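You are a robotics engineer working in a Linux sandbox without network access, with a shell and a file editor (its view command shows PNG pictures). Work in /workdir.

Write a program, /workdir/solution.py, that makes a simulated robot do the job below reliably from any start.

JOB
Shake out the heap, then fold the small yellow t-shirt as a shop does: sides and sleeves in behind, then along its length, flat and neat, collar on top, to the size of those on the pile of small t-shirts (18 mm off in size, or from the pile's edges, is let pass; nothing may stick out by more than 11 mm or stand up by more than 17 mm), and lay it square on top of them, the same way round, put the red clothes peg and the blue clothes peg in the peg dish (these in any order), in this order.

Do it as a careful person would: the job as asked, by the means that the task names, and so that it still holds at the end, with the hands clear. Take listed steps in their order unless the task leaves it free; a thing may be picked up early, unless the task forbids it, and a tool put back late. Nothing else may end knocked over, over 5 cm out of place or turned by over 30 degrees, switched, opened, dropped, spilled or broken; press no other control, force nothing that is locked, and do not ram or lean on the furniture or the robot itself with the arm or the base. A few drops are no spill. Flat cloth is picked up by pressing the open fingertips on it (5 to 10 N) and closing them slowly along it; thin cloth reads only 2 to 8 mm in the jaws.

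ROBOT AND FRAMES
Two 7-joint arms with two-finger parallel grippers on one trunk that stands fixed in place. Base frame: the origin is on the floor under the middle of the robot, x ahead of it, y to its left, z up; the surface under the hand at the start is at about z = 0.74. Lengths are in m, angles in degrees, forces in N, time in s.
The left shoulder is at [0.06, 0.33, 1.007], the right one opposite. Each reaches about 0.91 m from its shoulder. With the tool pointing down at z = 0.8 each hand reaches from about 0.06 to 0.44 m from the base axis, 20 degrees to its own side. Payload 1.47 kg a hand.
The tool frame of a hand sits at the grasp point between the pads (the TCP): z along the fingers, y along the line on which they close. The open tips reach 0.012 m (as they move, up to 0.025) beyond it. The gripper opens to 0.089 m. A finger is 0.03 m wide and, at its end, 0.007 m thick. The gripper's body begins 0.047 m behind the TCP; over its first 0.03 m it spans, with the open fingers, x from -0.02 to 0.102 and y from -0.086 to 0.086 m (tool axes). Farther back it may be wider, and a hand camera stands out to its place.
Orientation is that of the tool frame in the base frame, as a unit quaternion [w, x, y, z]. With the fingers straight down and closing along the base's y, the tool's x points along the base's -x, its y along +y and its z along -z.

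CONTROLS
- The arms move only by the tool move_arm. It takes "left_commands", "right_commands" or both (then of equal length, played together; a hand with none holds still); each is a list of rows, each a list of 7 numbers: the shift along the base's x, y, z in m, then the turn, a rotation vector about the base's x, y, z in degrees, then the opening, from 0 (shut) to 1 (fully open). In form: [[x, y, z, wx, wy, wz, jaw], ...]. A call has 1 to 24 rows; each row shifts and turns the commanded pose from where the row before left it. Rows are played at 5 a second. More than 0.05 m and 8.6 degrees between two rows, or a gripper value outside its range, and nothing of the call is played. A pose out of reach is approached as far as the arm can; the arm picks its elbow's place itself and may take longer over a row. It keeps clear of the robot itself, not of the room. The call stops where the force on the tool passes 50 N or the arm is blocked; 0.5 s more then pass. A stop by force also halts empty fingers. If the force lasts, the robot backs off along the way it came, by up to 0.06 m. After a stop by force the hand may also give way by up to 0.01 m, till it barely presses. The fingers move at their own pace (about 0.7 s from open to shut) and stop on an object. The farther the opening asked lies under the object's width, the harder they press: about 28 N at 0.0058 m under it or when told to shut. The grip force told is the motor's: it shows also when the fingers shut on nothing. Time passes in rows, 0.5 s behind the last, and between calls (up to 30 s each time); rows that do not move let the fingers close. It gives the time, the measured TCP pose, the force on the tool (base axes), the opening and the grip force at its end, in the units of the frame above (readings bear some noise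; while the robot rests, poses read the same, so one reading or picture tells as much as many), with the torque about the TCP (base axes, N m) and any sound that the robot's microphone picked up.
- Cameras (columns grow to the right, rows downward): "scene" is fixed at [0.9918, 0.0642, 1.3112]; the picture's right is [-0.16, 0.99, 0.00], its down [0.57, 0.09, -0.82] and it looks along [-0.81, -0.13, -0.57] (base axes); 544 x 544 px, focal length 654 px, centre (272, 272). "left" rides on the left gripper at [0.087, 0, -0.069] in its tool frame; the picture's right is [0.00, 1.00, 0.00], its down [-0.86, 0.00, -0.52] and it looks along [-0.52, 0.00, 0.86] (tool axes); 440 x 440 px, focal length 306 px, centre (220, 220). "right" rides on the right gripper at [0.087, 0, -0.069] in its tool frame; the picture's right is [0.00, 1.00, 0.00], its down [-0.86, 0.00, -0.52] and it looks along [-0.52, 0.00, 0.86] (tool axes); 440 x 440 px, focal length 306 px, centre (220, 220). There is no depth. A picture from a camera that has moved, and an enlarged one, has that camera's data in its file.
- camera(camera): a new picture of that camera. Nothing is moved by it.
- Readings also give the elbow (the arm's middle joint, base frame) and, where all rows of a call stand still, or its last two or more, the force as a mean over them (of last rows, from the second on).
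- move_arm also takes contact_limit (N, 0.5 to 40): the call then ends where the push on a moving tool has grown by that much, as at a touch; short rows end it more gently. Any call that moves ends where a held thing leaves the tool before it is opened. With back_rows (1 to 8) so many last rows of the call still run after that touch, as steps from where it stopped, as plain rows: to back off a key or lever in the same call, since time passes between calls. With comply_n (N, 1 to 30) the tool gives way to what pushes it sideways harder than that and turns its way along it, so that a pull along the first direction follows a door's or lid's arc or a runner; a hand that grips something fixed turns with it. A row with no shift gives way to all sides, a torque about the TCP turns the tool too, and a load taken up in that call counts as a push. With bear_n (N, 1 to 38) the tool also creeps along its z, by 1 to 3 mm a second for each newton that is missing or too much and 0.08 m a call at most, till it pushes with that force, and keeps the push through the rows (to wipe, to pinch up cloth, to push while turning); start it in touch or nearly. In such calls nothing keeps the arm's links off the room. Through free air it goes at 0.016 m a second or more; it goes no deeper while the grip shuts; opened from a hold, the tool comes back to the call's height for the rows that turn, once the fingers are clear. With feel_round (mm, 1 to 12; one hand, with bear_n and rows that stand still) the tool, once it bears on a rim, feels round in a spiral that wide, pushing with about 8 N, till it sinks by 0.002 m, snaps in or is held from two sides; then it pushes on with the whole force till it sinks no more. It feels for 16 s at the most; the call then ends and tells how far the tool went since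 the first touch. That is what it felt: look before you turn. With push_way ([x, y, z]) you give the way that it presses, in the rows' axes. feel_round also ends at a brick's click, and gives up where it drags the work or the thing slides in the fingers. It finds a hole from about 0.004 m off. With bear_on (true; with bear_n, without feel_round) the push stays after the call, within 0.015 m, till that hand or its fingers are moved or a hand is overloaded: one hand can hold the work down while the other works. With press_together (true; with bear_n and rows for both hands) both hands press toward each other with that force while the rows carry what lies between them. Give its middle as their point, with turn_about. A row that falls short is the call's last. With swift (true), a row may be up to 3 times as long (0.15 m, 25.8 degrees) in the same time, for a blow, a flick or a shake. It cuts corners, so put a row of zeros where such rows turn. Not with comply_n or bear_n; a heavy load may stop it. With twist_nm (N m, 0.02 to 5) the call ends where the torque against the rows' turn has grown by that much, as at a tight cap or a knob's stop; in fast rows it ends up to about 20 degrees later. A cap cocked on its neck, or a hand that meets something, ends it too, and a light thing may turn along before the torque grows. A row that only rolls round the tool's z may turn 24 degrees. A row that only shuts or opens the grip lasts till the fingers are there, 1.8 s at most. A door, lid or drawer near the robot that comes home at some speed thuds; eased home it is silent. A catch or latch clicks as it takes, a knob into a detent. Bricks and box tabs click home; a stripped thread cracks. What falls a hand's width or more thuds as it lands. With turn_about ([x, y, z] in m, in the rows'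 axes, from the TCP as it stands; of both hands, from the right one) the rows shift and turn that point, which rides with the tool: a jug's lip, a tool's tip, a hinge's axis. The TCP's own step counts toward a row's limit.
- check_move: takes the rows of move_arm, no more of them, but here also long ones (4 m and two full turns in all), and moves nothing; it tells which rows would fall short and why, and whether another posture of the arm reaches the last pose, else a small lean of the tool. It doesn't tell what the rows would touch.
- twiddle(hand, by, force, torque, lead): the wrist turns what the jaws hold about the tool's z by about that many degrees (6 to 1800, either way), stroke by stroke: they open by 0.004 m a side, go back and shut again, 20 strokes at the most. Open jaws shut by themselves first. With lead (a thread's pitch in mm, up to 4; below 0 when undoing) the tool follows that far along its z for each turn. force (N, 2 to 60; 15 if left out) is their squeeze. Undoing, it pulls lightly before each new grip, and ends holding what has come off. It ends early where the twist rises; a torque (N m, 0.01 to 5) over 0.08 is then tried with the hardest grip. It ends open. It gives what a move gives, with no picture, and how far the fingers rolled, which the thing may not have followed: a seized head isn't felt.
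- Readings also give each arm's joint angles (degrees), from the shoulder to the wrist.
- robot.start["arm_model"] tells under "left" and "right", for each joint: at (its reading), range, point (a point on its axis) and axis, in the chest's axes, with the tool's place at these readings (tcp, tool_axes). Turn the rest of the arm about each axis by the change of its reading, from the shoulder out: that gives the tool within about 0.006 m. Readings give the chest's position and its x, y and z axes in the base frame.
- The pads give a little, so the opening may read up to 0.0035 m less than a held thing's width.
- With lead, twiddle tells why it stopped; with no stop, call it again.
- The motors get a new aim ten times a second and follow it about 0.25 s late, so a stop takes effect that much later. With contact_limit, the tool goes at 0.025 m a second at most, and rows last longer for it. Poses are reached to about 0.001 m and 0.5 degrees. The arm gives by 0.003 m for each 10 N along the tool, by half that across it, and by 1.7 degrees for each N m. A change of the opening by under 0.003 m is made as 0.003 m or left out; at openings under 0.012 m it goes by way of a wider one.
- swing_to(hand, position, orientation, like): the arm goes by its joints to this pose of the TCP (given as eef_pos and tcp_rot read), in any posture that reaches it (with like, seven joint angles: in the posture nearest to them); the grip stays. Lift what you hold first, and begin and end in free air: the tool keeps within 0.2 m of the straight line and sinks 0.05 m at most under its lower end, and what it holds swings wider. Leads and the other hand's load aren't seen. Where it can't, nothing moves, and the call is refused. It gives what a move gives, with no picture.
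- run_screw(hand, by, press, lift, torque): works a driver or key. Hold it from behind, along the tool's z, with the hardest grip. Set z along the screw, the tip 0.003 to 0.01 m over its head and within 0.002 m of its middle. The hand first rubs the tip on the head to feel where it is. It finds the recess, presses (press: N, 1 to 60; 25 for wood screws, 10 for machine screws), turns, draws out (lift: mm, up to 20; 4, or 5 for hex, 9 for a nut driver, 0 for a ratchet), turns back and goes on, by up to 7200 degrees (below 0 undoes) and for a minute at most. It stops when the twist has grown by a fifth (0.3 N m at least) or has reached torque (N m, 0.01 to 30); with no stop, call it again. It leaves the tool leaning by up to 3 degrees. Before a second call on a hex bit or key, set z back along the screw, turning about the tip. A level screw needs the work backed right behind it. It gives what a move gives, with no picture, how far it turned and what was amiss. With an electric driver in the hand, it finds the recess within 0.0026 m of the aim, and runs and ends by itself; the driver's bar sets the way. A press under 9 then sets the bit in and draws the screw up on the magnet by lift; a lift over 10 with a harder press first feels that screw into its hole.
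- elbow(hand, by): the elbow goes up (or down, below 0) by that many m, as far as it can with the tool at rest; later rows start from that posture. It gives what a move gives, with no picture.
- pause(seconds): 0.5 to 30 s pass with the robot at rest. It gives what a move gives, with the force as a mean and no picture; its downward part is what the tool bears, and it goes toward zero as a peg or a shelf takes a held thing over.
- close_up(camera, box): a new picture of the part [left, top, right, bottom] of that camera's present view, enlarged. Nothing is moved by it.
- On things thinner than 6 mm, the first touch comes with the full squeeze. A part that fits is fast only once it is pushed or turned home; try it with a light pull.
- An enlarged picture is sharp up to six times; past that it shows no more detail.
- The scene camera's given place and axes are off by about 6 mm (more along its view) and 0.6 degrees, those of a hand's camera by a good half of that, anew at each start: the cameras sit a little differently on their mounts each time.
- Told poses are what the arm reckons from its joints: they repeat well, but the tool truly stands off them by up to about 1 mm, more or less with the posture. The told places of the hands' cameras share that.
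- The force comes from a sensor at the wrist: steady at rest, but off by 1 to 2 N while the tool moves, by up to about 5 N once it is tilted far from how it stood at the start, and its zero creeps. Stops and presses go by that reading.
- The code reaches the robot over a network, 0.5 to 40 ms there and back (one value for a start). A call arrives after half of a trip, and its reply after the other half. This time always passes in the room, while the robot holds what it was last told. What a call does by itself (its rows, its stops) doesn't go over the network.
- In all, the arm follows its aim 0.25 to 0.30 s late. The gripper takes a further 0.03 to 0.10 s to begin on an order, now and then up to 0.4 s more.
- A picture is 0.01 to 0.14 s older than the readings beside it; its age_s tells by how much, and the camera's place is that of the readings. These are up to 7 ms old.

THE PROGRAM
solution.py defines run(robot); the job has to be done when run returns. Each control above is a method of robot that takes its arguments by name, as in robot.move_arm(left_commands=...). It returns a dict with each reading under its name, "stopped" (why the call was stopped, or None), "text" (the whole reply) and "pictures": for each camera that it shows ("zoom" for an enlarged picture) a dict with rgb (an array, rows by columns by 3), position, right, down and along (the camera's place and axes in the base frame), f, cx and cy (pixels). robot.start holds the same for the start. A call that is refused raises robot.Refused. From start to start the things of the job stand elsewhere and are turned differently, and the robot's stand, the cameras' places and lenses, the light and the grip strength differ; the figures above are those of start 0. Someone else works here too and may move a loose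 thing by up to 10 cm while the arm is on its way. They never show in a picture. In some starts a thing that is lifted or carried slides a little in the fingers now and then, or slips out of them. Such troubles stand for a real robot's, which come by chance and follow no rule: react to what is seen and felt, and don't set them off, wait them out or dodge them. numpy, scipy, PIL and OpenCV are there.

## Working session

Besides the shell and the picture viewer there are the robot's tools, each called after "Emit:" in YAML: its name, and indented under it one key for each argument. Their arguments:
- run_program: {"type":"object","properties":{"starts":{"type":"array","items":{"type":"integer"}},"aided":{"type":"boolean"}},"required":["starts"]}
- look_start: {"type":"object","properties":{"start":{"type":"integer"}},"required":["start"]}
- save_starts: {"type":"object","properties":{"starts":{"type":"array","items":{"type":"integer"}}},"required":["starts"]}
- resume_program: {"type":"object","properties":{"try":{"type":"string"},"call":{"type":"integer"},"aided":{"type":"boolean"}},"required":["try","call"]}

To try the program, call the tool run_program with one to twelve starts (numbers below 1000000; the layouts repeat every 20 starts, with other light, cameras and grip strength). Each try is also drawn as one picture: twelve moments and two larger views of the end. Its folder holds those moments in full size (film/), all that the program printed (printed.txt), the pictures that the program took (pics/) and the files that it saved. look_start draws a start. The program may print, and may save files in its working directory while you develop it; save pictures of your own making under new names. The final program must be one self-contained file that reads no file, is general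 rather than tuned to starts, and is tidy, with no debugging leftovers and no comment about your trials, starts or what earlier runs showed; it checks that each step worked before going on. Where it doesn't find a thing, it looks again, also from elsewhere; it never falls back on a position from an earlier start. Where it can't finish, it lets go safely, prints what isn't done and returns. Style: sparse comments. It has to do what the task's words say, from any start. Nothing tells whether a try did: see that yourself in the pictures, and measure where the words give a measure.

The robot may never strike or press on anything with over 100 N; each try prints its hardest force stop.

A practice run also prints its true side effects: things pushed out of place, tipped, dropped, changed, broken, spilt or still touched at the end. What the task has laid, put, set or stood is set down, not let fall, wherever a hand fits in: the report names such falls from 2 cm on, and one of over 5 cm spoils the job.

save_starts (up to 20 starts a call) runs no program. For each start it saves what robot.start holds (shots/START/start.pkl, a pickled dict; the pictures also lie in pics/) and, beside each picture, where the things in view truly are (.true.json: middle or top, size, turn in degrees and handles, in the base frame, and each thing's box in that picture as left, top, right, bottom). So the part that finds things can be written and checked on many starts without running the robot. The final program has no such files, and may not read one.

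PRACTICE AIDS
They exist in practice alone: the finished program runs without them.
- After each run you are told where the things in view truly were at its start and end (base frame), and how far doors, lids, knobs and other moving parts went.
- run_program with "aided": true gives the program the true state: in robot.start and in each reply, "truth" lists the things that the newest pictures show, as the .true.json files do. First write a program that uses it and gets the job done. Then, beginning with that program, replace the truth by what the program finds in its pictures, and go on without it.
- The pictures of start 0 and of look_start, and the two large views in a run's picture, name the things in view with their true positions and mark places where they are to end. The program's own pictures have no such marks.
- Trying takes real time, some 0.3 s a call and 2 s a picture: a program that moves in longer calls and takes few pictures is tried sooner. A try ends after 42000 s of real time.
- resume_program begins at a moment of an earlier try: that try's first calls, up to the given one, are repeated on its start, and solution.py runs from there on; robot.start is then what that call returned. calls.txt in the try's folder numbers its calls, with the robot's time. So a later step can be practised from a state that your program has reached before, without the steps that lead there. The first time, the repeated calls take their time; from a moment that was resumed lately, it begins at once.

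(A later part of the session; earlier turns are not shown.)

```bash
cd /workdir; wc -l w/head.py w/consts.py w/vis.py w/arms.py w/job.py w/dbg.py w/tail.py w/fake.py; cat w/mk.sh; cat w/head.py w/consts.py w/dbg.py w/tail.py
```

```text
  122 w/head.py
   17 w/consts.py
  232 w/vis.py
  145 w/arms.py
  664 w/job.py
   35 w/dbg.py
   11 w/tail.py
   58 w/fake.py
 1284 total
cd /workdir/w; cat head.py consts.py dbg.py vis.py arms.py job.py ${1:-tail.py} > ../solution.py
from itertools import product

import cv2
import numpy as np
from numpy.linalg import norm
from scipy.spatial.transform import Rotation as Rot
from scipy.stats import theilslopes

TABLE = 0.74
HANDS = ('left', 'right')
SHOULDER = {'left': np.array([0.06, 0.33, 1.007]), 'right': np.array([0.06, -0.33, 1.007])}
POSTURE = {'left': [30, 10, 0, 80, 0, 100, 0], 'right': [10, 10, 0, 80, 0, 100, 0]}
FULL = 0.089
NIB = 0.024
UP = np.array([0., 0., 1.])


def unit(v):
    return np.asarray(v, float) / (norm(v) + 1e-12)


def way(degrees):
    return np.array([np.cos(np.radians(degrees)), np.sin(np.radians(degrees))])


def angle(v):
    return np.degrees(np.arctan2(v[1], v[0]))


def wrap(a, period=360):
    return (a + period / 2) % period - period / 2


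def leftof(v):
    return np.array([-v[1], v[0]])


def at(xy, height):
    return np.array([xy[0], xy[1], TABLE + height])


def tilt(toward, lean):
    e = way(toward)
    return Rot.from_rotvec(np.radians(lean) * np.array([e[1], -e[0], 0]))


def facing(heading, lean=0.):
    """Fingers down, camera toward heading, fingertips leaning that way."""
    return tilt(heading, lean) * Rot.from_euler('z', heading, degrees=True) * Rot.from_euler('x', 180, degrees=True)


def azimuth(hand, p):
    return angle(np.asarray(p)[:2] - SHOULDER[hand][:2])


def stretch(hand, nib, rot):
    """Distance from shoulder to wrist that a fingertip pose asks for."""
    z = rot.apply(UP)
    flange = np.asarray(nib) - (0.247 + NIB) * z - SHOULDER[hand]
    return norm(flange - 0.076 * unit(flange - (flange @ z) * z))


def reaching(hand, nib, rot, limit=0.618):
    """The orientation rot, leant away from the shoulder as far as the reach needs."""
    tries = [tilt(azimuth(hand, nib), lean) * rot for lean in range(0, 88, 3)]
    return next((r for r in tries if stretch(hand, nib, r) < limit), min(tries, key=lambda r: stretch(hand, nib, r)))


def stance(hand, xy, heading, least=0):
    """The heading and lean nearest to those asked for that reach a place on the table."""
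    own = azimuth(hand, xy)
    for share in np.linspace(0, 1, 11):
        h = heading + (own - heading) * share
        for lean in range(least, max(least, int(16 + 32 * share)) + 1, 2):
            if stretch(hand, at(xy, 0.03), facing(h, lean)) < 0.625:
                return h, lean
    return own, 48


def natural(hand, xy, heading):
    """The heading or its opposite, whichever is easier on the wrist."""
    return azimuth(hand, xy) + wrap(heading - azimuth(hand, xy), 180)


def span(hand, xy):
    return norm(np.asarray(xy)[:2] - SHOULDER[hand][:2])


def heading_of(rot):
    return angle(rot.apply([0, 1, 0])) + 90


def outward(xy, v):
    """Orientations for two hands side by side along v, their cameras facing apart."""
    return {'left': facing(min(angle(v), azimuth('left', xy) + 158)), 'right': facing(angle(-v))}


def pusher(xy, normal, lean, roll):
    """The pose in which the fingers touch the pile's edge at xy: tips first if lean is above 0, and shut if rolled."""
    cos, sin = way(abs(lean))
    height = 0.003 + 0.015 * sin + 0.0001 * abs(roll)
    back = 0.015 * cos if lean > 0 else (0.015 + (0.035 - height) * sin) / cos
    rot = facing(normal + 180 * (lean <= 0), abs(lean)) * Rot.from_euler('x', roll, degrees=True)
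    return at(xy - back * way(normal), height) + (0 if roll else 0.012) * rot.apply(UP), rot, 0. if roll else 1.


def corners(middle, u, length, width):
    return np.array([middle + a * length / 2 * u + b * width / 2 * leftof(u) for a, b in ((1, 1), (1, -1), (-1, -1), (-1, 1))])


def around(xy, r):
    return [xy] + [xy + r * way(a) for a in (0, 90, -90, 180)]


def cheapest(cost, *ranges):
    return min(product(*ranges), key=lambda choice: cost(*choice))


def beyond(*excesses):
    return sum(max(0, e) for e in excesses)




PILE = 0.041
PRESS = 5
PEG_LEAN = 15
STEPS = 9
HOLD = 0.07
LINE = way(-42)
WAIST = np.linspace(0.05, 0.22, 12)
SIDE = np.linspace(0.03, 0.4, 20)
OUTLINE = (0, 0.175), (0.14, 0.175), (0.27, 0.205), (0.36, 0.22), (0.43, 0.18)
ARC = (0, 0.03, 0), (0.23, 0.012, 0.3), (0.6, 0.012, 0.35), (0.9, 0.016, 0.15), (1, 0.016, 0)
SLACK = {'left': {1: 0.004, -1: 0.02}, 'right': {1: 0.03, -1: 0.04}}
HULL = np.array([(x, side * y, z) for x, y, z in ((0.016, 0.028, 0), (-0.016, 0.028, 0), (0, 0.048, -0.04), (0.02, 0.072, -0.071),
                                                  (-0.02, 0.072, -0.071), (0.102, 0.025, -0.075), (-0.035, 0, -0.1)) for side in (1, -1)])
DODGES = sorted(product(np.arange(0, 0.15, 0.007), (0, 25, -25, 55, -55), (0, 26)), key=lambda d: d[0] + 0.0003 * (abs(d[1]) + d[2]))
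BACKWARD = sorted(product((0, -7, -14), (0, 15, -15, 28, -28)), key=lambda t: abs(t[1]) - 2 * t[0])
import sys, time, traceback, signal
np.set_printoptions(precision=3, suppress=True, linewidth=250)
LOG = open('log.txt', 'w'); T0 = time.time(); TRUTH = {}
def say(*a): print(*[round(float(x), 4) if isinstance(x, (float, np.floating)) else x for x in a], file=LOG, flush=True)
def _dog(*a): raise SystemExit('watchdog')
try: signal.signal(signal.SIGVTALRM, _dog); signal.setitimer(signal.ITIMER_VIRTUAL, 600, 5)
except Exception as e: say('no watchdog', e)
class Spy:
    def __init__(s, robot): s.robot = robot; s.start = robot.start; s.Refused = robot.Refused; s.n = 0; s.note(robot.start); s.old = None
    def note(s, r):
        for t in r.get('truth') or []:
            if 'centre' in t:
                if 'yellow' not in t['name'] and (t['name'] not in TRUTH or norm(np.subtract(t['centre'], TRUTH[t['name']]['centre'])) > 0.003): say('   thing', t['name'], t['centre'], t.get('yaw'), t.get('tilt'))
                TRUTH[t['name']] = t
    def __getattr__(s, name):
        def call(**k):
            if time.time() - T0 > LIMIT and name == 'camera' and not getattr(s, 'late', 0): s.late = 1; raise Unfinished('real time')
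            r = getattr(s.robot, name)(**k); s.n += 1
            f = sys._getframe(1); names = []
            while f and f.f_code.co_name != 'run': names.append(f.f_code.co_name); f = f.f_back
            tag = '.'.join(n for n in names[::-1] if n not in ('play', 'move', 'flatten', 'fold'))
            if name == 'camera':
                say(f'#{s.n} look', k['camera'], tag)
                for t in r.get('truth') or []:
                    if 'yellow' in t['name']: say('   truth', {k: v for k, v in t.items() if k not in ('name', 'box')})
                s.note(r); return r
            if name == 'check_move': return r
            hs = [h for h in HANDS if h + '_commands' in k or k.get('hand') == h]
            say(f"#{s.n} [{r['time_s']:.1f}s/{time.time()-T0:.0f}] {tag or 'run'}", *[f"{h[0]}:{np.array(r[h+'_eef_pos'])} F{np.array(r[h+'_force'])} w{r[h+'_width']} J{np.round(r[h+'_joint angles']).astype(int)}" for h in hs])
            for l in r['text'].split('\n'):
                key = l.split(':')[0]
                if l and not (key.startswith(('left_', 'right_', 'chest', 'time_s', 'truth', 'stops so far', 'hardest')) or 'allow a turn' in key): say('     >', l[:260])
            return r
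        return call
LIMIT = 9000
_run = run
def run(robot):
    spy = Spy(robot); jobs = []; init = Job.__init__
    Job.__init__ = lambda s, r: (init(s, r), jobs.append(s))[0]
    try: _run(spy)
    except Exception: say(traceback.format_exc())
    try:
        j = jobs[0]; spy.late = 1
        if j.load:
            for dy in (-0.06, 0.06): j.peek(j.pile + [-0.02, dy], 0.04, 0.36)
    except Exception: say(traceback.format_exc())
```

```bash
cd /workdir; cat w/vis.py
```

```text
RES = 0.002
WOOD = np.array([185., 140., 98.])
GX, GY, GN = 1.15, 0.45, (520, 720)


def cell(xy):
    xy = np.asarray(xy, float)
    return np.stack([GY - xy[..., 1], GX - xy[..., 0]], -1) / RES


def place(uv):
    uv = np.asarray(uv, float)
    return np.stack([GX - uv[..., 1] * RES, GY - uv[..., 0] * RES], -1)


GRID = place(np.dstack(np.meshgrid(np.arange(GN[1]), np.arange(GN[0]))))


def filled(outline):
    return cv2.fillPoly(np.zeros(GN, 'u1'), [cv2.convexHull(cell(outline).round().astype('i4'))], 1)


def disc(r):
    n = 2 * int(round(r / RES)) + 1
    return cv2.getStructuringElement(cv2.MORPH_ELLIPSE, (n, n))


def opened(mask, r):
    return cv2.morphologyEx(mask.astype('u1'), cv2.MORPH_OPEN, disc(r))


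def closed(mask, r):
    return cv2.morphologyEx(mask.astype('u1'), cv2.MORPH_CLOSE, disc(r))


def blobs(mask, least=0.):
    """The filled outlines of a mask, largest first."""
    found = cv2.findContours(mask.astype('u1'), cv2.RETR_EXTERNAL, cv2.CHAIN_APPROX_NONE)[0]
    found = sorted((c for c in found if cv2.contourArea(c) * RES ** 2 > least), key=cv2.contourArea, reverse=True)
    return [Blob(c) for c in found[:8]]


class Blob:
    def __init__(self, contour):
        self.mask = cv2.drawContours(np.zeros(GN, 'u1'), [contour], -1, 1, -1)
        self.edge = place(contour[:, 0])
        self.points = place(np.argwhere(self.mask)[:, ::-1])
        self.centre = self.points.mean(0)
        self.area = len(self.points) * RES ** 2

    def turn(self, r):
        """How sharply the outline turns outward at each of its points, seen over a length r."""
        n = int(r / RES / 1.1)
        back, ahead = self.edge - np.roll(self.edge, n, 0), np.roll(self.edge, -n, 0) - self.edge
        return wrap(angle(ahead.T) - angle(back.T))

    def inside(self, xy, inset):
        """A place just inside the outline near xy, and the way that leads outward from it."""
        rim = self.edge[np.argmin(norm(self.edge - xy, axis=1))]
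        out = unit(rim - self.points[norm(self.points - rim, axis=1) < 0.04].mean(0))
        return rim - inset * out, out

    def tip(self, toward):
        """The corner that lies far out in a direction."""
        return self.edge[np.argmax(self.edge @ toward + 0.0005 * self.turn(0.025))]

    def flap(self):
        """The corner of a square flap, as a cuff makes it: the inner end of a straight stretch between two corners."""
        whole = blobs(filled(self.edge))[0]
        turn, n = whole.turn(0.035), len(whole.edge)
        gap = np.array([norm(self.edge - p, axis=1).min() for p in whole.edge])
        best = -1e9, 0, 0
        for i in range(n):
            for j in range(i + 36, i + 50):
                run = np.arange(i, j) % n
                bow = np.abs((whole.edge[run] - whole.edge[i]) @ leftof(unit(whole.edge[j % n] - whole.edge[i])))
                best = max(best, (turn[i] + turn[j % n] - 6000 * (bow + gap[run]).mean(), i, j % n))
        end = min(whole.edge[list(best[1:])], key=lambda p: norm(p - whole.centre))
        return self.edge[np.argmax(self.turn(0.018) - 3000 * norm(self.edge - end, axis=1))]

    def hem(self):
        """The two corners of a square end as wide as the shirt's body, if one faces the robot."""
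        best, some = (0,), self.points[::3]
        for u in map(way, range(-60, 61, 2)):
            along, across = some @ u, some @ leftof(u)
            start = np.percentile(along, 1)
            band = across[along < start + 0.12]
            width = np.ptp(np.percentile(band, [0.5, 99.5]))
            fill = 3 * len(band) * RES ** 2 / (0.122 * width)
            if 0.27 < width < 0.385 and fill > best[0]:
                best = fill, u, start
        if best[0] < 0.95 or self.area < 0.1:
            return None
        _, u, start = best
        rim = self.edge[self.edge @ u < start + 0.12]
        return [rim[np.argmax(rim @ (side * leftof(u) - u))] for side in (1, -1)]

    def flank(self, origin, u, side, stations):
        """How far the outline lies from an axis, to one side of it, at stations along it."""
        along, out = (self.edge - origin) @ u, side * (self.edge - origin) @ leftof(u)
        return np.array([out[np.abs(along - s) < 0.004].max(initial=-1) for s in stations])

    def frame(self, guess):
        """Middle, axis (the one nearest to a guess), length and width of a rectangular thing."""
        chords = np.roll(self.edge, -5, 0) - np.roll(self.edge, 5, 0)
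        slopes = angle(chords.T)
        mean = np.degrees(np.angle(np.exp(4j * np.radians(slopes)).sum())) / 4
        for _ in range(3):
            off = wrap(slopes - mean, 90)
            mean += np.sum(off[np.abs(off) < 15]) / max(1, np.sum(np.abs(off) < 15))
        u = way(guess + wrap(mean - guess, 90))
        ends = []
        for e in (u, leftof(u)):
            stations = np.linspace(*np.percentile((self.points - self.centre) @ leftof(e), [12, 88]), 15)
            ends.append([np.median(self.flank(self.centre, leftof(e), side, stations)) for side in (-1, 1)])
        (front, back), (left, right) = ends
        return self.centre + (front - back) / 2 * u + (left - right) / 2 * leftof(u), u, front + back, left + right

    def long_axis(self):
        return np.linalg.eigh(np.cov(self.points.T))[1][:, 1]


def grown(mask, r):
    return cv2.distanceTransform((mask == 0).astype('u1'), cv2.DIST_L2, 3) * RES <= r


def smooth(values, weight, r, doubt=1e-3):
    """The local mean of values over the places that have weight."""
    def blur(a):
        small = cv2.resize(a.astype('f4'), None, fx=0.25, fy=0.25, interpolation=cv2.INTER_AREA)
        return cv2.resize(cv2.GaussianBlur(small, (0, 0), r / RES / 4), GN[::-1])
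    return blur(values * weight) / (blur(weight) + doubt)


def laid(pic, image, height):
    """A camera's image as it falls on a level plane."""
    ray = np.dstack([GRID, np.full(GN, TABLE + height)]) - pic['position']
    depth = np.maximum(ray @ pic['along'], 1e-3)
    u = pic['cx'] + pic['f'] * (ray @ pic['right']) / depth - 0.5
    v = pic['cy'] + pic['f'] * (ray @ pic['down']) / depth - 0.5
    return cv2.remap(image, u.astype('f4'), v.astype('f4'), cv2.INTER_LINEAR)


def tall_things(views):
    """Where two views from above agree best on a plane well above the table."""
    grains = []
    for view in views:
        grey = np.log(np.asarray(view.pic['rgb'], 'f4')[..., 1:].mean(2) + 8)
        grains.append(cv2.GaussianBlur(grey, (0, 0), 1) - cv2.GaussianBlur(grey, (0, 0), 3))
        grains[-1][3 * len(grey) // 4:] = 0
    heights, match = np.arange(-0.03, 0.13, 0.005), []
    for height in heights:
        a, b = (laid(view.pic, grain, height) for view, grain in zip(views, grains))
        match.append(cv2.GaussianBlur(a * b, (0, 0), 6) / (cv2.GaussianBlur(a * a + b * b, (0, 0), 6) / 2 + 2e-5))
    sure, height = np.max(match, 0) > 0.55, heights[np.argmax(match, 0)]
    known = [grown(v.sure, 0.04) | grown(opened(v.colours['teal'], 0.01), 0.02) for v in views]
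    raised = sure & (height > np.median(height[sure]) + 0.055) & ~np.any(known, 0)
    return [filled(b.edge) for b in blobs(closed(opened(raised, 0.006), 0.03), 0.0012)]


class Room:
    """Tells how far places lie from what stands on the table; things: a mask for each height."""

    def __init__(self, things):
        depth = lambda mask: cv2.distanceTransform(mask.astype('u1'), cv2.DIST_L2, 3) * RES
        self.maps = {height: depth(mask == 0) - depth(mask) for height, mask in things.items()}

    def gap(self, points):
        points = np.atleast_2d(points)
        col, row = np.clip(cell(points[:, :2]), 0, (GN[1] - 1, GN[0] - 1)).astype(int).T
        return min(np.maximum(far[row, col], points[:, 2] - TABLE - height).min() for height, far in self.maps.items())

    def hand_gap(self, nib, rot):
        return self.gap(nib + rot.apply(HULL))


class View:
    """A picture laid out on a level plane, with its colours sorted."""

    def __init__(self, pic, height=0.005):
        self.pic = pic
        rgb = cv2.GaussianBlur(np.asarray(pic['rgb'], 'f4'), (0, 0), 0.7)
        flat = laid(pic, np.dstack([rgb, np.ones(rgb.shape[:2], 'f4')]), height)
        self.seen = flat[..., 3] > 0.999
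        self.rgb = flat[..., :3] * self.seen[..., None]
        r, g, b = np.moveaxis(self.rgb + 1, 2, 0)
        woody = (r > g) & (g > b) & (b > 0.55 * g) & (g > 60) & (r > 1.15 * b)
        wood = np.median(self.rgb[woody], axis=0) if woody.sum() > 500 else WOOD
        hue = (g - b) / np.maximum(r - b, 8) - (wood[1] - wood[2]) / (wood[0] - wood[2])
        rich = wood[2] / wood[1] - b / g
        warm = (r > g * 0.97) & (r > 1.25 * b) & (g > 18)
        dim = np.clip(1 - g / wood[1], 0, 1)
        self.sure = opened(warm & (hue + 0.45 * rich - 0.22 * dim > 0.2) & (hue > 0.08) & (rich > 0.22), 0.004)
        bare = woody & (np.abs(hue) < 0.06) & (r < 252) & ~grown(self.sure, 0.03)
        hue = hue - smooth(hue, bare, 0.05)
        soft = cv2.GaussianBlur(hue, (0, 0), 1.5)
        # Overexposed wood looks yellowish, so there the cloth has to outdo the wood around it.
        glare = woody & (r > 250) & (rich < 0.05) & (g < 235) & ~grown(self.sure, 0.06)
        bar = 0.028 + (r > 248) * 2 * smooth(np.maximum(hue, 0), glare, 0.05, 0.04)
        plain = (hue + 0.45 * rich - 0.22 * dim > 0.08) & (hue > 0.055) & (rich > 0.06)
        shiny = (soft > bar) & (hue > 0.6 * bar) & (dim < 0.1)
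        self.yellow = warm & (plain & grown(self.sure, 0.03) | shiny & grown(self.sure, 0.12))
        self.wood = woody & ~self.yellow
        r, g, b = np.moveaxis((self.rgb + 4) * (WOOD / wood) * (wood[1] / WOOD[1]), 2, 0)
        self.colours = {'green': (g > 1.08 * r) & (g > 1.14 * b) & (g > 0.25 * wood[1]),
                        'teal': (g > 1.25 * r) & (b > 0.86 * g) & (b < 1.22 * g),
                        'blue': (b > 1.25 * g) & (b > 1.3 * r),
                        'red': (r > 1.9 * g) & (r > 1.9 * b) & ((b > 0.55 * g) | (r > 2.6 * g)) & (r > 0.25 * wood[0]),
                        'pale': rich < -0.14}

    def shirt(self):
        cloth = closed(self.yellow, 0.002)
        cloth |= closed(cloth, 0.03) & grown(self.motif(), 0.006)
        found = blobs(opened(cloth, 0.004), 0.004)
        return max(found, key=lambda b: self.sure[b.mask > 0].sum(), default=None)

    def motif(self):
        return (self.colours['pale'] | self.colours['red']) & ~self.colours['teal'] & ~self.colours['green']

    def things(self, colour, least, most=1.):
        mask = closed(self.colours[colour], 0.004) & ~closed(self.sure, 0.04 * (colour in ('red', 'blue')))
        return [b for b in blobs(opened(mask, 0.002), least) if b.area < most]

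    def table_edge(self, xy):
        """How far ahead the table begins, on the robot's side of xy."""
        (left, top), (right, _) = cell([xy + [-0.14, 0.12], xy - [0, 0.12]]).astype(int)
        light = cv2.blur(np.log(self.rgb[top:, left:right] + 10), (5, 3))
        valid = self.seen[top:, left:right]
        change = np.abs(light[:-7] - light[7:]).max(2) * (valid[:-7] & valid[7:])
        change = np.percentile(change, 30, axis=1)
        first = np.argmax(change > min(0.12, 0.5 * change.max()))
        return place([0, top + first + 6])[0]
```

```bash
cd /workdir; cat w/arms.py
```

```text
class Unfinished(Exception):
    pass


class Arms:
    """Moves the hands; places are those of the shut fingertips."""

    def __init__(self, robot):
        self.robot = robot
        self.now = robot.start
        self.jaw = {h: 1. for h in HANDS}
        self.grip = {}
        self.room = None

    def rot(self, hand):
        return Rot.from_quat(np.roll(self.now[hand + '_tcp_rot'], -1))

    def nib(self, hand):
        return np.array(self.now[hand + '_eef_pos']) + NIB * self.rot(hand).apply(UP)

    def force(self, hand):
        return np.array(self.now[hand + '_force'])

    def holding(self, hands):
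        return [h for h in hands if self.now[h + '_width'] > 0.0009]

    def there(self, hand, nib, slack=0.012):
        return norm(self.nib(hand) - nib) < slack

    def play(self, rows, **options):
        for i in range(0, len(next(iter(rows.values()))), 24):
            part = {h + '_commands': np.array(r[i:i + 24], float).tolist() for h, r in rows.items()}
            self.now = self.robot.move_arm(**part, **options)
            for h in rows:
                self.jaw[h] = part[h + '_commands'][-1][6]
            if self.now['stopped']:
                return False
        return True

    def move(self, paths, step=0.048, **options):
        """paths: for each hand a list of (nib, orientation, opening); what is left out stays."""
        last = {h: (self.nib(h), self.rot(h), self.jaw[h]) for h in paths}
        rows = {h: [] for h in paths}
        turn = 8.4 * min(2.5, max(1, step / 0.048))
        for stops in zip(*paths.values()):
            legs, n = {}, 1
            for h, stop in zip(paths, stops):
                p0, r0, j0 = last[h]
                p1, r1, j1 = last[h] = [*stop, *last[h][len(stop):]]
                spin = (r1 * r0.inv()).as_rotvec(degrees=True)
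                shift = p1 - p0 - NIB * (r1.apply(UP) - r0.apply(UP))
                n = max(n, int(np.ceil(max(norm(shift) / step, norm(spin) / turn) - 1e-6)))
                legs[h] = shift, spin, j0, j1
            for h, (shift, spin, j0, j1) in legs.items():
                rows[h] += [[*shift / n, *spin / n, j] for j in np.linspace(j0, j1, n + 1)[1:]]
        return self.play(rows, swift=step > 0.049, **options)

    def swing(self, hand, nib, rot):
        self.now = self.robot.swing_to(hand=hand, position=(nib - NIB * rot.apply(UP)).tolist(),
                                       orientation=np.roll(rot.as_quat(), 1).tolist(), like=POSTURE[hand])

    def askew(self, hand):
        """How far the elbow has strayed sideways from above the line between shoulder and wrist."""
        wrist = self.nib(hand) - 0.27 * self.rot(hand).apply(UP)
        return abs((self.now[hand + '_elbow'] - SHOULDER[hand])[:2] @ leftof(way(azimuth(hand, wrist))))

    def travel(self, poses):
        """Takes empty hands to (nib, orientation, opening), clear of what lies on the table."""
        def path(hand):
            start, (nib, rot, jaw) = self.nib(hand), poses[hand]
            turn = (rot * self.rot(hand).inv()).as_rotvec()
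            vias = [(np.maximum(start + share * (nib - start), [-1, -2, TABLE + 0.135]), Rot.from_rotvec(share * turn) * self.rot(hand))
                    for share in (0.2, 0.85)]
            return vias + [(nib, rot, jaw)]
        for hands in (list(poses), *([h] for h in poses)):
            hands = [h for h in hands if not self.there(h, poses[h][0], 0.02) or self.jaw[h] != poses[h][2]
                     or (poses[h][1] * self.rot(h).inv()).magnitude() > 0.08]
            if hands:
                self.move({h: path(h) for h in hands}, 0.11)
        for hand in poses:
            if self.askew(hand) > 0.1 or self.now[hand + '_elbow'][1] > SHOULDER['left'][1]:
                self.raise_elbow(hand)
        return all(self.there(h, poses[h][0], 0.02) for h in poses)

    def raise_elbow(self, hand):
        try:
            self.now = self.robot.elbow(hand=hand, by=0.2)
        except self.robot.Refused:
            pass

    def above(self, hand, nib):
        rot = reaching(hand, nib, self.grip[hand])
        return next(nib + z * UP for z in np.arange(0, 0.2, 0.01) if self.room.hand_gap(nib + z * UP, rot) > 0.002 or z > 0.11)

    def carry(self, paths, step=0.048):
        """Takes held cloth through places, above what stands there; tells whether every hand still holds it."""
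        paths = {h: [self.above(h, p) for p in path] for h, path in paths.items()}
        for _ in range(3):
            self.move({h: [(p, reaching(h, p, self.grip[h])) for p in path] for h, path in paths.items()}, step)
            if len(self.holding(paths)) < len(paths):
                return False
            if all(self.there(h, path[-1], 0.02) for h, path in paths.items()) \
                    or any(word in (self.now['stopped'] or '') for word in ('force', 'blocked')):
                break
            passed = min(np.argmin(norm(np.array(path) - self.nib(h), axis=1)) for h, path in paths.items())
            paths = {h: path[min(passed + 1, len(path) - 1):] for h, path in paths.items()}
        return True

    def pinch(self, targets, width=0.04, lift=0.03, toward=np.zeros(2)):
        """targets: for each hand a place and an orientation. The finger that lies toward a given way stays put."""
        poses = {}
        short = NIB + 0.030 - np.sqrt(0.055 ** 2 - (width / 2 - 0.0089) ** 2)
        for h, (nib, rot) in targets.items():
            self.grip[h] = rot
            rise = np.abs(rot.inv().apply(UP)[:2]) @ (0.012, width / 2)
            poses[h] = nib + (0.002 + rise) * UP + short * rot.apply(UP), rot
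        if not self.travel({h: (p + 0.07 * UP, r, width / FULL) for h, (p, r) in poses.items()}):
            return False
        self.move({h: [(p + z * UP, r) for z in (0.04, 0.018, 0.004, 0)] for h, (p, r) in poses.items()})
        if not all(self.there(h, p, 0.014) for h, (p, r) in poses.items()):
            self.release(targets)
            return False
        rows = {}
        for h in targets:
            trim = np.clip((self.force(h)[2] - 5) * 0.0003, -0.0015, 0.006)
            rock = 0.0012 * way(heading_of(self.grip[h]))
            rows[h] = [[*rock * (-1) ** k + 0.0053 * toward * (k < 3), trim * (k == 0), 0, 0, 0, width / FULL * max(0, 1 - (k + 1) / 4)]
                       for k in range(8)] + [[0, 0, lift / 3, 0, 0, 0, 0], [0, 0, lift * 2 / 3, 0, 0, 0, 0]]
        self.play(rows)
        if len(self.holding(targets)) < len(targets):
            self.move({h: [(np.r_[self.nib(h)[:2], p[2] + 0.008],)] for h, (p, r) in poses.items()})
            self.release(targets)
            return False
        return True

    def release(self, hands, away=np.zeros(2)):
        steps = (0.001, 0.0015), (0.002, 0.002), (0.008, 0.003), (0.02, 0.02), (0, 0.045)
        self.play({h: [[*far * away, up, 0, 0, 0, 0.3] for far, up in steps] for h in hands})

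    def shake(self, hands, size):
        self.play({h: [[0, 0, -size, 0, 0, 0, 0], [0] * 7, [0, 0, size, 0, 0, 0, 0], [0] * 7] * 2 for h in hands},
                  swift=True)
        return len(self.holding(hands)) == len(hands)
```

```bash
cd /workdir; sed -n 1,340p w/job.py
```

```text
class Job:
    def __init__(self, robot):
        self.robot, self.arms = robot, Arms(robot)
        self.steps = self.gaze = 0
        self.rest = {'left': (np.array([0.6, 0.27, 1.06]), facing(0), 1.),
                     'right': (np.array([0.45, -0.28, 1.24]), facing(0, 33), 1.)}
        self.things = {height: np.zeros(GN, 'u1') for height in (0.012, 0.03, 0.1)}
        self.pile_home = self.load = None

    # Looking

    def look(self, height=0.005):
        return View(self.robot.camera(camera='right')['pictures']['right'], height)

    def peek(self, xy, height, distance):
        """A view from straight above a place."""
        rot = facing(self.gaze, 31.3)
        nib = at(xy - 0.05 * distance * way(self.gaze), height + distance) - rot.apply([0.087, 0, -0.069 - NIB])
        self.arms.travel({'right': (nib, reaching('right', nib, rot), 1.)})
        return self.look(height)

    def find(self, name, pick, places, height, distance=0.4):
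        """Looks from place to place until a thing lies in the middle of the view."""
        for xy in places:
            for _ in range(3):
                self.view = self.peek(np.asarray(xy, float), height, distance)
                thing = pick(self.view)
                if thing is None:
                    break
                if norm(thing.centre - xy) < 0.12 * distance:
                    return thing
                xy = thing.centre
        raise Unfinished(f'{name} was not found')

    def park(self, hands=HANDS):
        self.arms.travel({h: self.rest[h] for h in hands})
        for hand in hands:
            joints = self.arms.now[hand + '_joint angles']
            if not self.arms.there(hand, self.rest[hand][0], 0.03) or np.abs(np.subtract(joints, POSTURE[hand])).max() > 80:
                self.arms.swing(hand, *self.rest[hand][:2])

    def let_go(self):
        """Sets down what the hands hold and draws them back."""
        arms = self.arms
        for hand in HANDS:
            if arms.jaw[hand] < 0.2 and arms.holding([hand]):
                arms.move({hand: [(at(arms.nib(hand), 0.01),)]}, 0.02, contact_limit=5)
            arms.release([hand])
        arms.travel(self.rest)

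    def home(self):
        """Takes both hands back and looks at the shirt."""
        self.park()
        self.view = self.look()
        self.note(self.view)
        self.shirt = self.view.shirt() or self.find('the yellow t-shirt', View.shirt, around(self.base + [0.2, 0], 0.2), 0.005, 0.55)
        self.arms.room = self.chart()

    def note(self, view):
        """Adds the dish and the pegs to the things that are kept clear of."""
        for colour, height, least, most in (('teal', 0.03, 0.002, 0.02), ('blue', 0.012, 0.0003, 0.003), ('red', 0.012, 0.0003, 0.003)):
            for thing in view.things(colour, least, most):
                if thing.centre[0] > self.edge and thing.centre[1] > self.pile[1] + 0.2:
                    self.things[height] |= thing.mask

    def chart(self, *places):
        """The room that is left by the things, by the pile and by further places for the pile."""
        piles = [filled(corners(*pose, *self.size)) for pose in ((self.pile, self.pile_axis), *places)]
        return Room({**self.things, PILE: np.max(piles, 0)})

    def find_pile(self, places):
        if self.load:
            middle, u, *_ = self.packet(places[0], angle(self.pile_axis) + self.load[1], PILE)
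            self.pile_axis = way(angle(u) - self.load[1])
            self.pile = middle - self.load[0] @ [self.pile_axis, leftof(self.pile_axis)]
        else:
            top = self.find('the pile', lambda v: next(iter(v.things('green', 0.01)), None), places, PILE - 0.004)
            self.pile, self.pile_axis, *size = top.frame(0)
            if not self.pile_home:
                self.size = np.add(size, (0.009, 0.006))
        self.arms.room = self.chart()
        say('pile', self.pile, angle(self.pile_axis), self.size)

    def packet(self, near, guess, base=0.):
        """Middle, axis (from fold to collar), length and width of the folded shirt."""
        self.shirt = self.find('the folded t-shirt', View.shirt, around(near, 0.2), base + 0.012)
        middle, u, _, width = self.shirt.frame(guess)
        along = (self.shirt.edge - middle)[np.abs((self.shirt.edge - middle) @ leftof(u)) < 0.075] @ u
        back, front = np.median(along[along < 0]), np.percentile(along[along > 0], 95)
        say('packet', middle + (front + back) / 2 * u, angle(u), front - back, width)
        return middle + (front + back) / 2 * u, u, front - back, width

    def survey(self):
        for hand in HANDS:
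            self.arms.swing(hand, *self.rest[hand][:2])
        heap = self.find('the yellow t-shirt', View.shirt, around(np.array([0.5, -0.27]), 0.22), 0.005, 0.56)
        views = [self.view] + [self.peek(np.array([x, heap.centre[1] + y]), 0.005, 0.52) for x, y in ((0.61, 0.15), (0.69, 0.24))]
        self.edge = views[0].table_edge(heap.centre)
        self.find_pile([b.centre for b in views[0].things('green', 0.004)[:1]] + around(heap.centre - [0, 0.35], 0.2))
        for mask in tall_things(views[1:]):
            self.things[0.1] |= mask
        for view in views[:2]:
            self.note(view)
        self.arms.room = self.chart()
        self.base, self.bearing = self.site()
        self.rest['left'][0][:] = 0.56, self.base[1] + 0.44, 1.02
        self.rest['right'][0][:2] = self.base + [0.05, -0.03]
        say('survey', heap.centre, self.edge, self.base, angle(self.bearing))
        self.home()

    # Choosing places

    def site(self):
        """Where the shirt is to lie flat: the middle of its hem, and its axis."""
        def pose(y, turn):
            return np.array([max(0.385, self.edge + 0.018 + 0.175 * abs(way(turn)[1])), y]), way(turn)

        def cost(y, turn):
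            origin, u = pose(y, turn)
            spot = lambda along, out, height=0.: at(origin + along * u + out * leftof(u), height)
            crowded = beyond(*(0.035 - self.arms.room.gap(spot(along, side * out)) for along, out in OUTLINE for side in (1, -1)),
                             0.01 - self.arms.room.gap([spot(along, 0.27, 0.07) for along in (0.33, 0.39)]))
            strained = beyond(span('left', spot(0, -0.16)) - 0.82, spot(0, 0.175)[1] + 0.06,
                              norm(spot(0.43, 0.16, 0.41) - SHOULDER['left']) - 0.895)
            return crowded + strained + 0.1 * abs(y + 0.24) + 0.0005 * abs(turn)
        return pose(*cheapest(cost, np.arange(-0.36, -0.15, 0.01), range(-15, 16, 3)))

    def stand(self, hand, xy, heading, least=0):
        """The pinch nearest to that asked for at which the hand fits between the other things."""
        if (np.abs([self.pile_axis, leftof(self.pile_axis)] @ (xy - self.pile)) < self.size / 2 - 0.035).all():
            return at(xy, PILE), facing(*stance(hand, xy, heading, least))
        for shift, turn, lean in DODGES:
            nib = at(np.maximum(xy + shift * unit(self.shirt.centre - xy), [self.edge + 0.02, -2]), 0)
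            rot = facing(*stance(hand, nib, heading + turn, max(least, lean)))
            if self.arms.room.hand_gap(nib, rot) > 0.007:
                break
        say('  stand', hand, xy, shift, turn, lean)
        return nib, rot

    def strain(self, middle, u):
        """By how much a pile at that place is out of reach of two hands that lay the shirt on it."""
        left = middle + HOLD * leftof(u)
        return beyond(norm(at(left + 0.135 * u, 0.28) - SHOULDER['left']) - 0.883, span('left', left - 0.1 * u) - 0.815,
                      0.34 - span('right', middle - HOLD * leftof(u) - 0.1 * u))

    def berth(self):
        """Places and axes for the pile and, beside it, for the folded shirt, where both hands reach them."""
        def pile_cost(x, y, turn):
            shift = [x, y] - self.pile
            return norm(shift) + 0.6 * abs(shift @ way((turn + angle(self.pile_axis)) / 2)) + 0.002 * abs(turn - angle(self.pile_axis)) \
                + 20 * self.strain(np.array([x, y]), way(turn)) + 2 * beyond(y + 0.46)

        def shirt_cost(x, y, turn):
            middle, u = np.array([x, y]), way(turn)
            hands = {h: at(middle + 0.11 * u + side * HOLD * leftof(u), 0) for h, side in zip(HANDS, (1, -1))}
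            outline = corners(middle, u, *self.size)
            outline = np.vstack([outline + share * (np.roll(outline, 1, 0) - outline) for share in (0, 0.25, 0.5, 0.75)])
            return 0.05 * norm(middle - self.shirt.centre) + 0.0003 * abs(turn - pile_turn) + beyond(
                0.035 - room.gap(np.c_[outline, np.full(16, TABLE)]), span('left', hands['left']) - 0.73,
                *(0.02 - room.hand_gap(hands[h], rot) for h, rot in outward(hands['left'], leftof(u)).items()))
        *pile, pile_turn = cheapest(pile_cost, self.edge + np.arange(0.115, 0.35, 0.015), np.arange(-0.6, -0.35, 0.01), range(0, 26, 5))
        room = self.chart((np.array(pile), way(pile_turn)))
        *shirt, shirt_turn = cheapest(shirt_cost, np.arange(max(0.48, self.edge + 0.16), 0.66, 0.02), np.arange(-0.28, -0.1, 0.01), (0, 10, 20))
        say('berth', np.array(pile), pile_turn, np.array(shirt), shirt_turn, shirt_cost(*shirt, shirt_turn))
        return (np.array(pile), pile_turn), (np.array(shirt), shirt_turn + 180)

    # Shaking out

    def trail(self, hand):
        """Lays the hanging shirt down in a line that ends near the robot, to the left."""
        end, length = self.base + [0.04, 0.17], 0.55 if hand == 'right' else 0.25
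        self.arms.grip[hand] = facing(-20)
        if self.arms.carry({hand: [at(end + length * LINE, 0.6)]}, 0.08):
            self.arms.carry({hand: [at(end + (length - 0.05) * LINE, 0.54), at(end + 0.03 * LINE, 0.05), at(end, 0.012)]}, 0.06)
        self.arms.release([hand])

    def shake_out(self, corner, bite):
        arms = self.arms
        xy, out = self.shirt.inside(corner, bite)
        hand = 'right' if stretch('right', at(xy, 0.03), facing(azimuth('right', xy), 44)) < 0.625 else 'left'
        if not arms.pinch({hand: self.stand(hand, xy, natural(hand, xy, angle(out)))}, 0.045):
            return None
        held = arms.carry({hand: [at(arms.nib(hand), 0.2)]}, 0.1)
        arms.grip[hand] = facing(0)
        if held and arms.carry({hand: [at(self.base + [0.18, -0.06 if hand == 'right' else 0.08], 0.62)]}, 0.1) \
                and arms.shake([hand], 0.09):
            self.trail(hand)
            return 'line'
        arms.release([hand])
        return 'heap'

    def landing(self, middle, across, gap):
        """The place nearest to middle at which both hands come down clear of other things."""
        def cost(*shift):
            total = norm(shift)
            for hand, side in zip(HANDS, (-1, 1)):
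                nib = at(middle + shift + side * across * gap / 2, 0.012)
                total += 8 * beyond(0.015 - self.arms.room.hand_gap(nib, reaching(hand, nib, self.arms.grip[hand])), span(hand, nib) - 0.84)
            return total
        return middle if cost(0, 0) == 0 else middle + cheapest(cost, (-0.03, 0, 0.03), np.arange(-0.08, 0.05, 0.02))

    def spread(self, tips, bite, middle, across, drag, hang, travel):
        """Holds the shirt taut by two corners, shakes it and lays it down, the hands ending at middle."""
        arms = self.arms
        spots = [self.shirt.inside(tip, bite)[0] for tip in tips]
        grips = {h: self.stand(h, xy, natural(h, xy, angle(spots[1] - spots[0]))) for h, xy in zip(HANDS, spots)}
        line = grips['right'][0] - grips['left'][0]
        if norm(line) < 0.22 or any(span(h, nib) > 0.86 for h, (nib, _) in grips.items()):
            return 'heap'
        if not arms.pinch(grips):
            return None
        for h in HANDS:
            arms.grip[h] = facing(np.clip(wrap(heading_of(arms.grip[h]) + angle(across) - angle(line)), -130, 110))
        gap = min(norm(line) - 0.03, 0.41)

        def both(stops, step=0.048):
            return arms.carry({h: [at(xy + side * across * gap / 2, z) for xy, z in stops]
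                               for h, side in zip(HANDS, (-1, 1))}, step)

        room = next((t for t in np.arange(travel, 0.2, -0.01)
                     if norm(at(middle - t * drag - across * gap / 2, hang) - SHOULDER['left']) < 0.895), 0.2)
        fling = drag[0] < 0 and room < travel - 0.015
        high = [(middle - (room - (0.2 if fling else 0.13 * (drag[0] < 0))) * drag, hang + 0.07)]
        held, pull = both(high, 0.08), 0
        for _ in range(7):
            pull = (arms.force('left') - arms.force('right'))[:2] @ across / 2
            if not held or pull > 0.9:
                break
            gap += 0.016
            held = both(high)
        gap -= max(0, pull - 1) * 0.004
        end = self.landing(middle, across, gap) if drag[0] > 0 else middle
        begin = end - room * drag
        say('gap', gap, pull, 'travel', room, fling, end - middle)
        down = [(end - 0.04 * drag, 0.04), (end, 0.012)]
        held = held and arms.shake(HANDS, 0.06)
        if held and fling:
            # Where the arms are too short, the shirt is swung forward and set down at the end of its swing.
            swing = [(0.137, 0.07), (0.078, 0.07), (0.02, 0.07), (0.012, 0.04), (0.025, -0.015)]
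            held = both([(begin + back * drag, hang + z) for back, z in swing] + down, 0.07)
        elif held:
            held = both([(begin, hang + 0.02)]) and both([(begin + 0.01 * drag, hang)] + down, 0.055)
        if held:
            arms.release(HANDS)
            return 'spread'
        keeper = arms.holding(HANDS)[:1]
        self.park([h for h in HANDS if h not in keeper])
        for hand in keeper:
            self.trail(hand)
        return 'line' if keeper else 'heap'

    def align(self, side, stations, expected):
        """Moves the shirt's axis so that one flank lies at the expected distance from it."""
        seen = self.shirt.flank(self.origin, self.axis, side, stations)
        if (seen < 0).sum() < len(seen) / 2:
            slope, shift = theilslopes(side * (seen - expected)[seen > 0], stations[seen > 0], method='joint')[:2]
            self.origin = self.origin + shift * leftof(self.axis)
            self.axis = unit(self.axis + slope * leftof(self.axis))

    def extent(self):
        """Moves the origin to the hem and tells how far the collar lies from it."""
        along, across = (self.shirt.edge - self.origin) @ self.axis, (self.shirt.edge - self.origin) @ leftof(self.axis)
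        near = along[(np.abs(across) < 0.08) & (along < along.mean())]
        hem = np.median(near) if len(near) else along.min()
        self.origin = self.origin + hem * self.axis
        return along.max() - hem

    def lies_flat(self, hem):
        """Sets the shirt's axis from its hem and tells whether it lies open and flat."""
        shirt = self.shirt
        self.origin, self.axis = np.mean(hem, 0), leftof(unit(hem[1] - hem[0]))
        for _ in range(2):
            sides = [shirt.flank(self.origin, self.axis, side, WAIST) for side in (1, -1)]
            self.half = np.median(np.mean(sides, 0))
            self.align(1, WAIST, np.mean(sides, 0))
        length = self.extent()
        points = shirt.points - self.origin
        collar = points[points @ self.axis > length - 0.03].mean(0)
        askew = collar @ leftof(self.axis)
        sleeves = min(shirt.flank(self.origin, self.axis, side, np.linspace(0.3, 0.38, 5)).max() for side in (1, -1))
        self.axis = unit(self.axis + 0.6 * askew / length * leftof(self.axis))
        say('flat', self.origin, angle(self.axis), 'area', shirt.area, 'len', length, 'half', self.half, 'askew', askew, 'sleeves', sleeves)
        return shirt.area > 0.153 and length > 0.44 and abs(askew) < 0.03 and sleeves > self.half + 0.008

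    def flatten(self, state):
        """Works the shirt open until it lies flat, back up, with the hem toward the robot."""
        misses = lays = lines = 0
        while True:
            shirt, bite = self.shirt, 0.011 + 0.008 * misses
            hem = None if state in ('heap', 'line') else shirt.hem()
            flat = hem and self.lies_flat(hem)
            face_up = hem and (self.view.motif() & (cv2.erode(shirt.mask, disc(0.06)) > 0)).sum() > 80 and (flat or lays)
            say('STATE', state, 'hem', hem, 'flat', flat, 'face_up', face_up, 'area', shirt.area)
            if flat and not face_up and norm(self.origin - self.base) < 0.05 and self.axis @ self.bearing > 0.97:
                return
            self.steps += 1
            if self.steps > STEPS:
                raise Unfinished('the t-shirt would not lie flat')
            slant = way(-76)
            by_sleeves = np.array([max(0.67, self.edge + 0.38), self.base[1] - 0.01]), slant, leftof(slant), 0.31, 0.33
            if face_up:
                done = self.shake_out(shirt.tip(way(-70)), bite)
            elif hem and lays < 3:
                u = self.bearing
                done = self.spread(hem, bite + 0.006, self.base + 0.012 * u, -leftof(u), -u, 0.41, 0.43)
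                done = 'laid' if done == 'spread' else done
            elif state == 'line':
                done = self.spread([shirt.tip(-LINE), shirt.tip(LINE)], bite, *by_sleeves)
            elif state == 'spread' and np.ptp(shirt.edge @ leftof(slant)) > 0.21:
                done = self.spread([shirt.tip(-slant), shirt.tip(way(-128))], bite, *by_sleeves)
                done = 'again' if done == 'spread' else done
            elif state == 'heap':
                done = self.shake_out(shirt.flap() if shirt.area < 0.045 else shirt.tip(way(100)), bite + 0.012)
            else:
                done = self.shake_out(shirt.tip(way(-76 if lines % 3 == 2 else 104)), bite)
                lines += done is not None
            misses = (misses + 1) % 4 if done is None else 0
            lays = lays + 1 if done == 'laid' else lays if done is None else 0
            state = done or state
            self.home()

    # Folding

    def crease(self, along):
        """How far from the shirt's axis a side is folded; the hem half is narrower, to hide behind the front."""
        return self.size[1] / 2 - 0.006 + 0.008 * along / 0.42

    def excess(self, side):
        out = self.shirt.flank(self.origin, self.axis, side, SIDE) - self.crease(SIDE)
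        return out[SIDE < 0.13].max(), out[SIDE > 0.27].max()

    def lay_over(self, paths, step, away):
        arms = self.arms
        if not arms.carry(paths, step):
            for hand in arms.holding(paths):
                arms.carry({hand: paths[hand][-2:]}, step)
        arms.release(paths, away)
```

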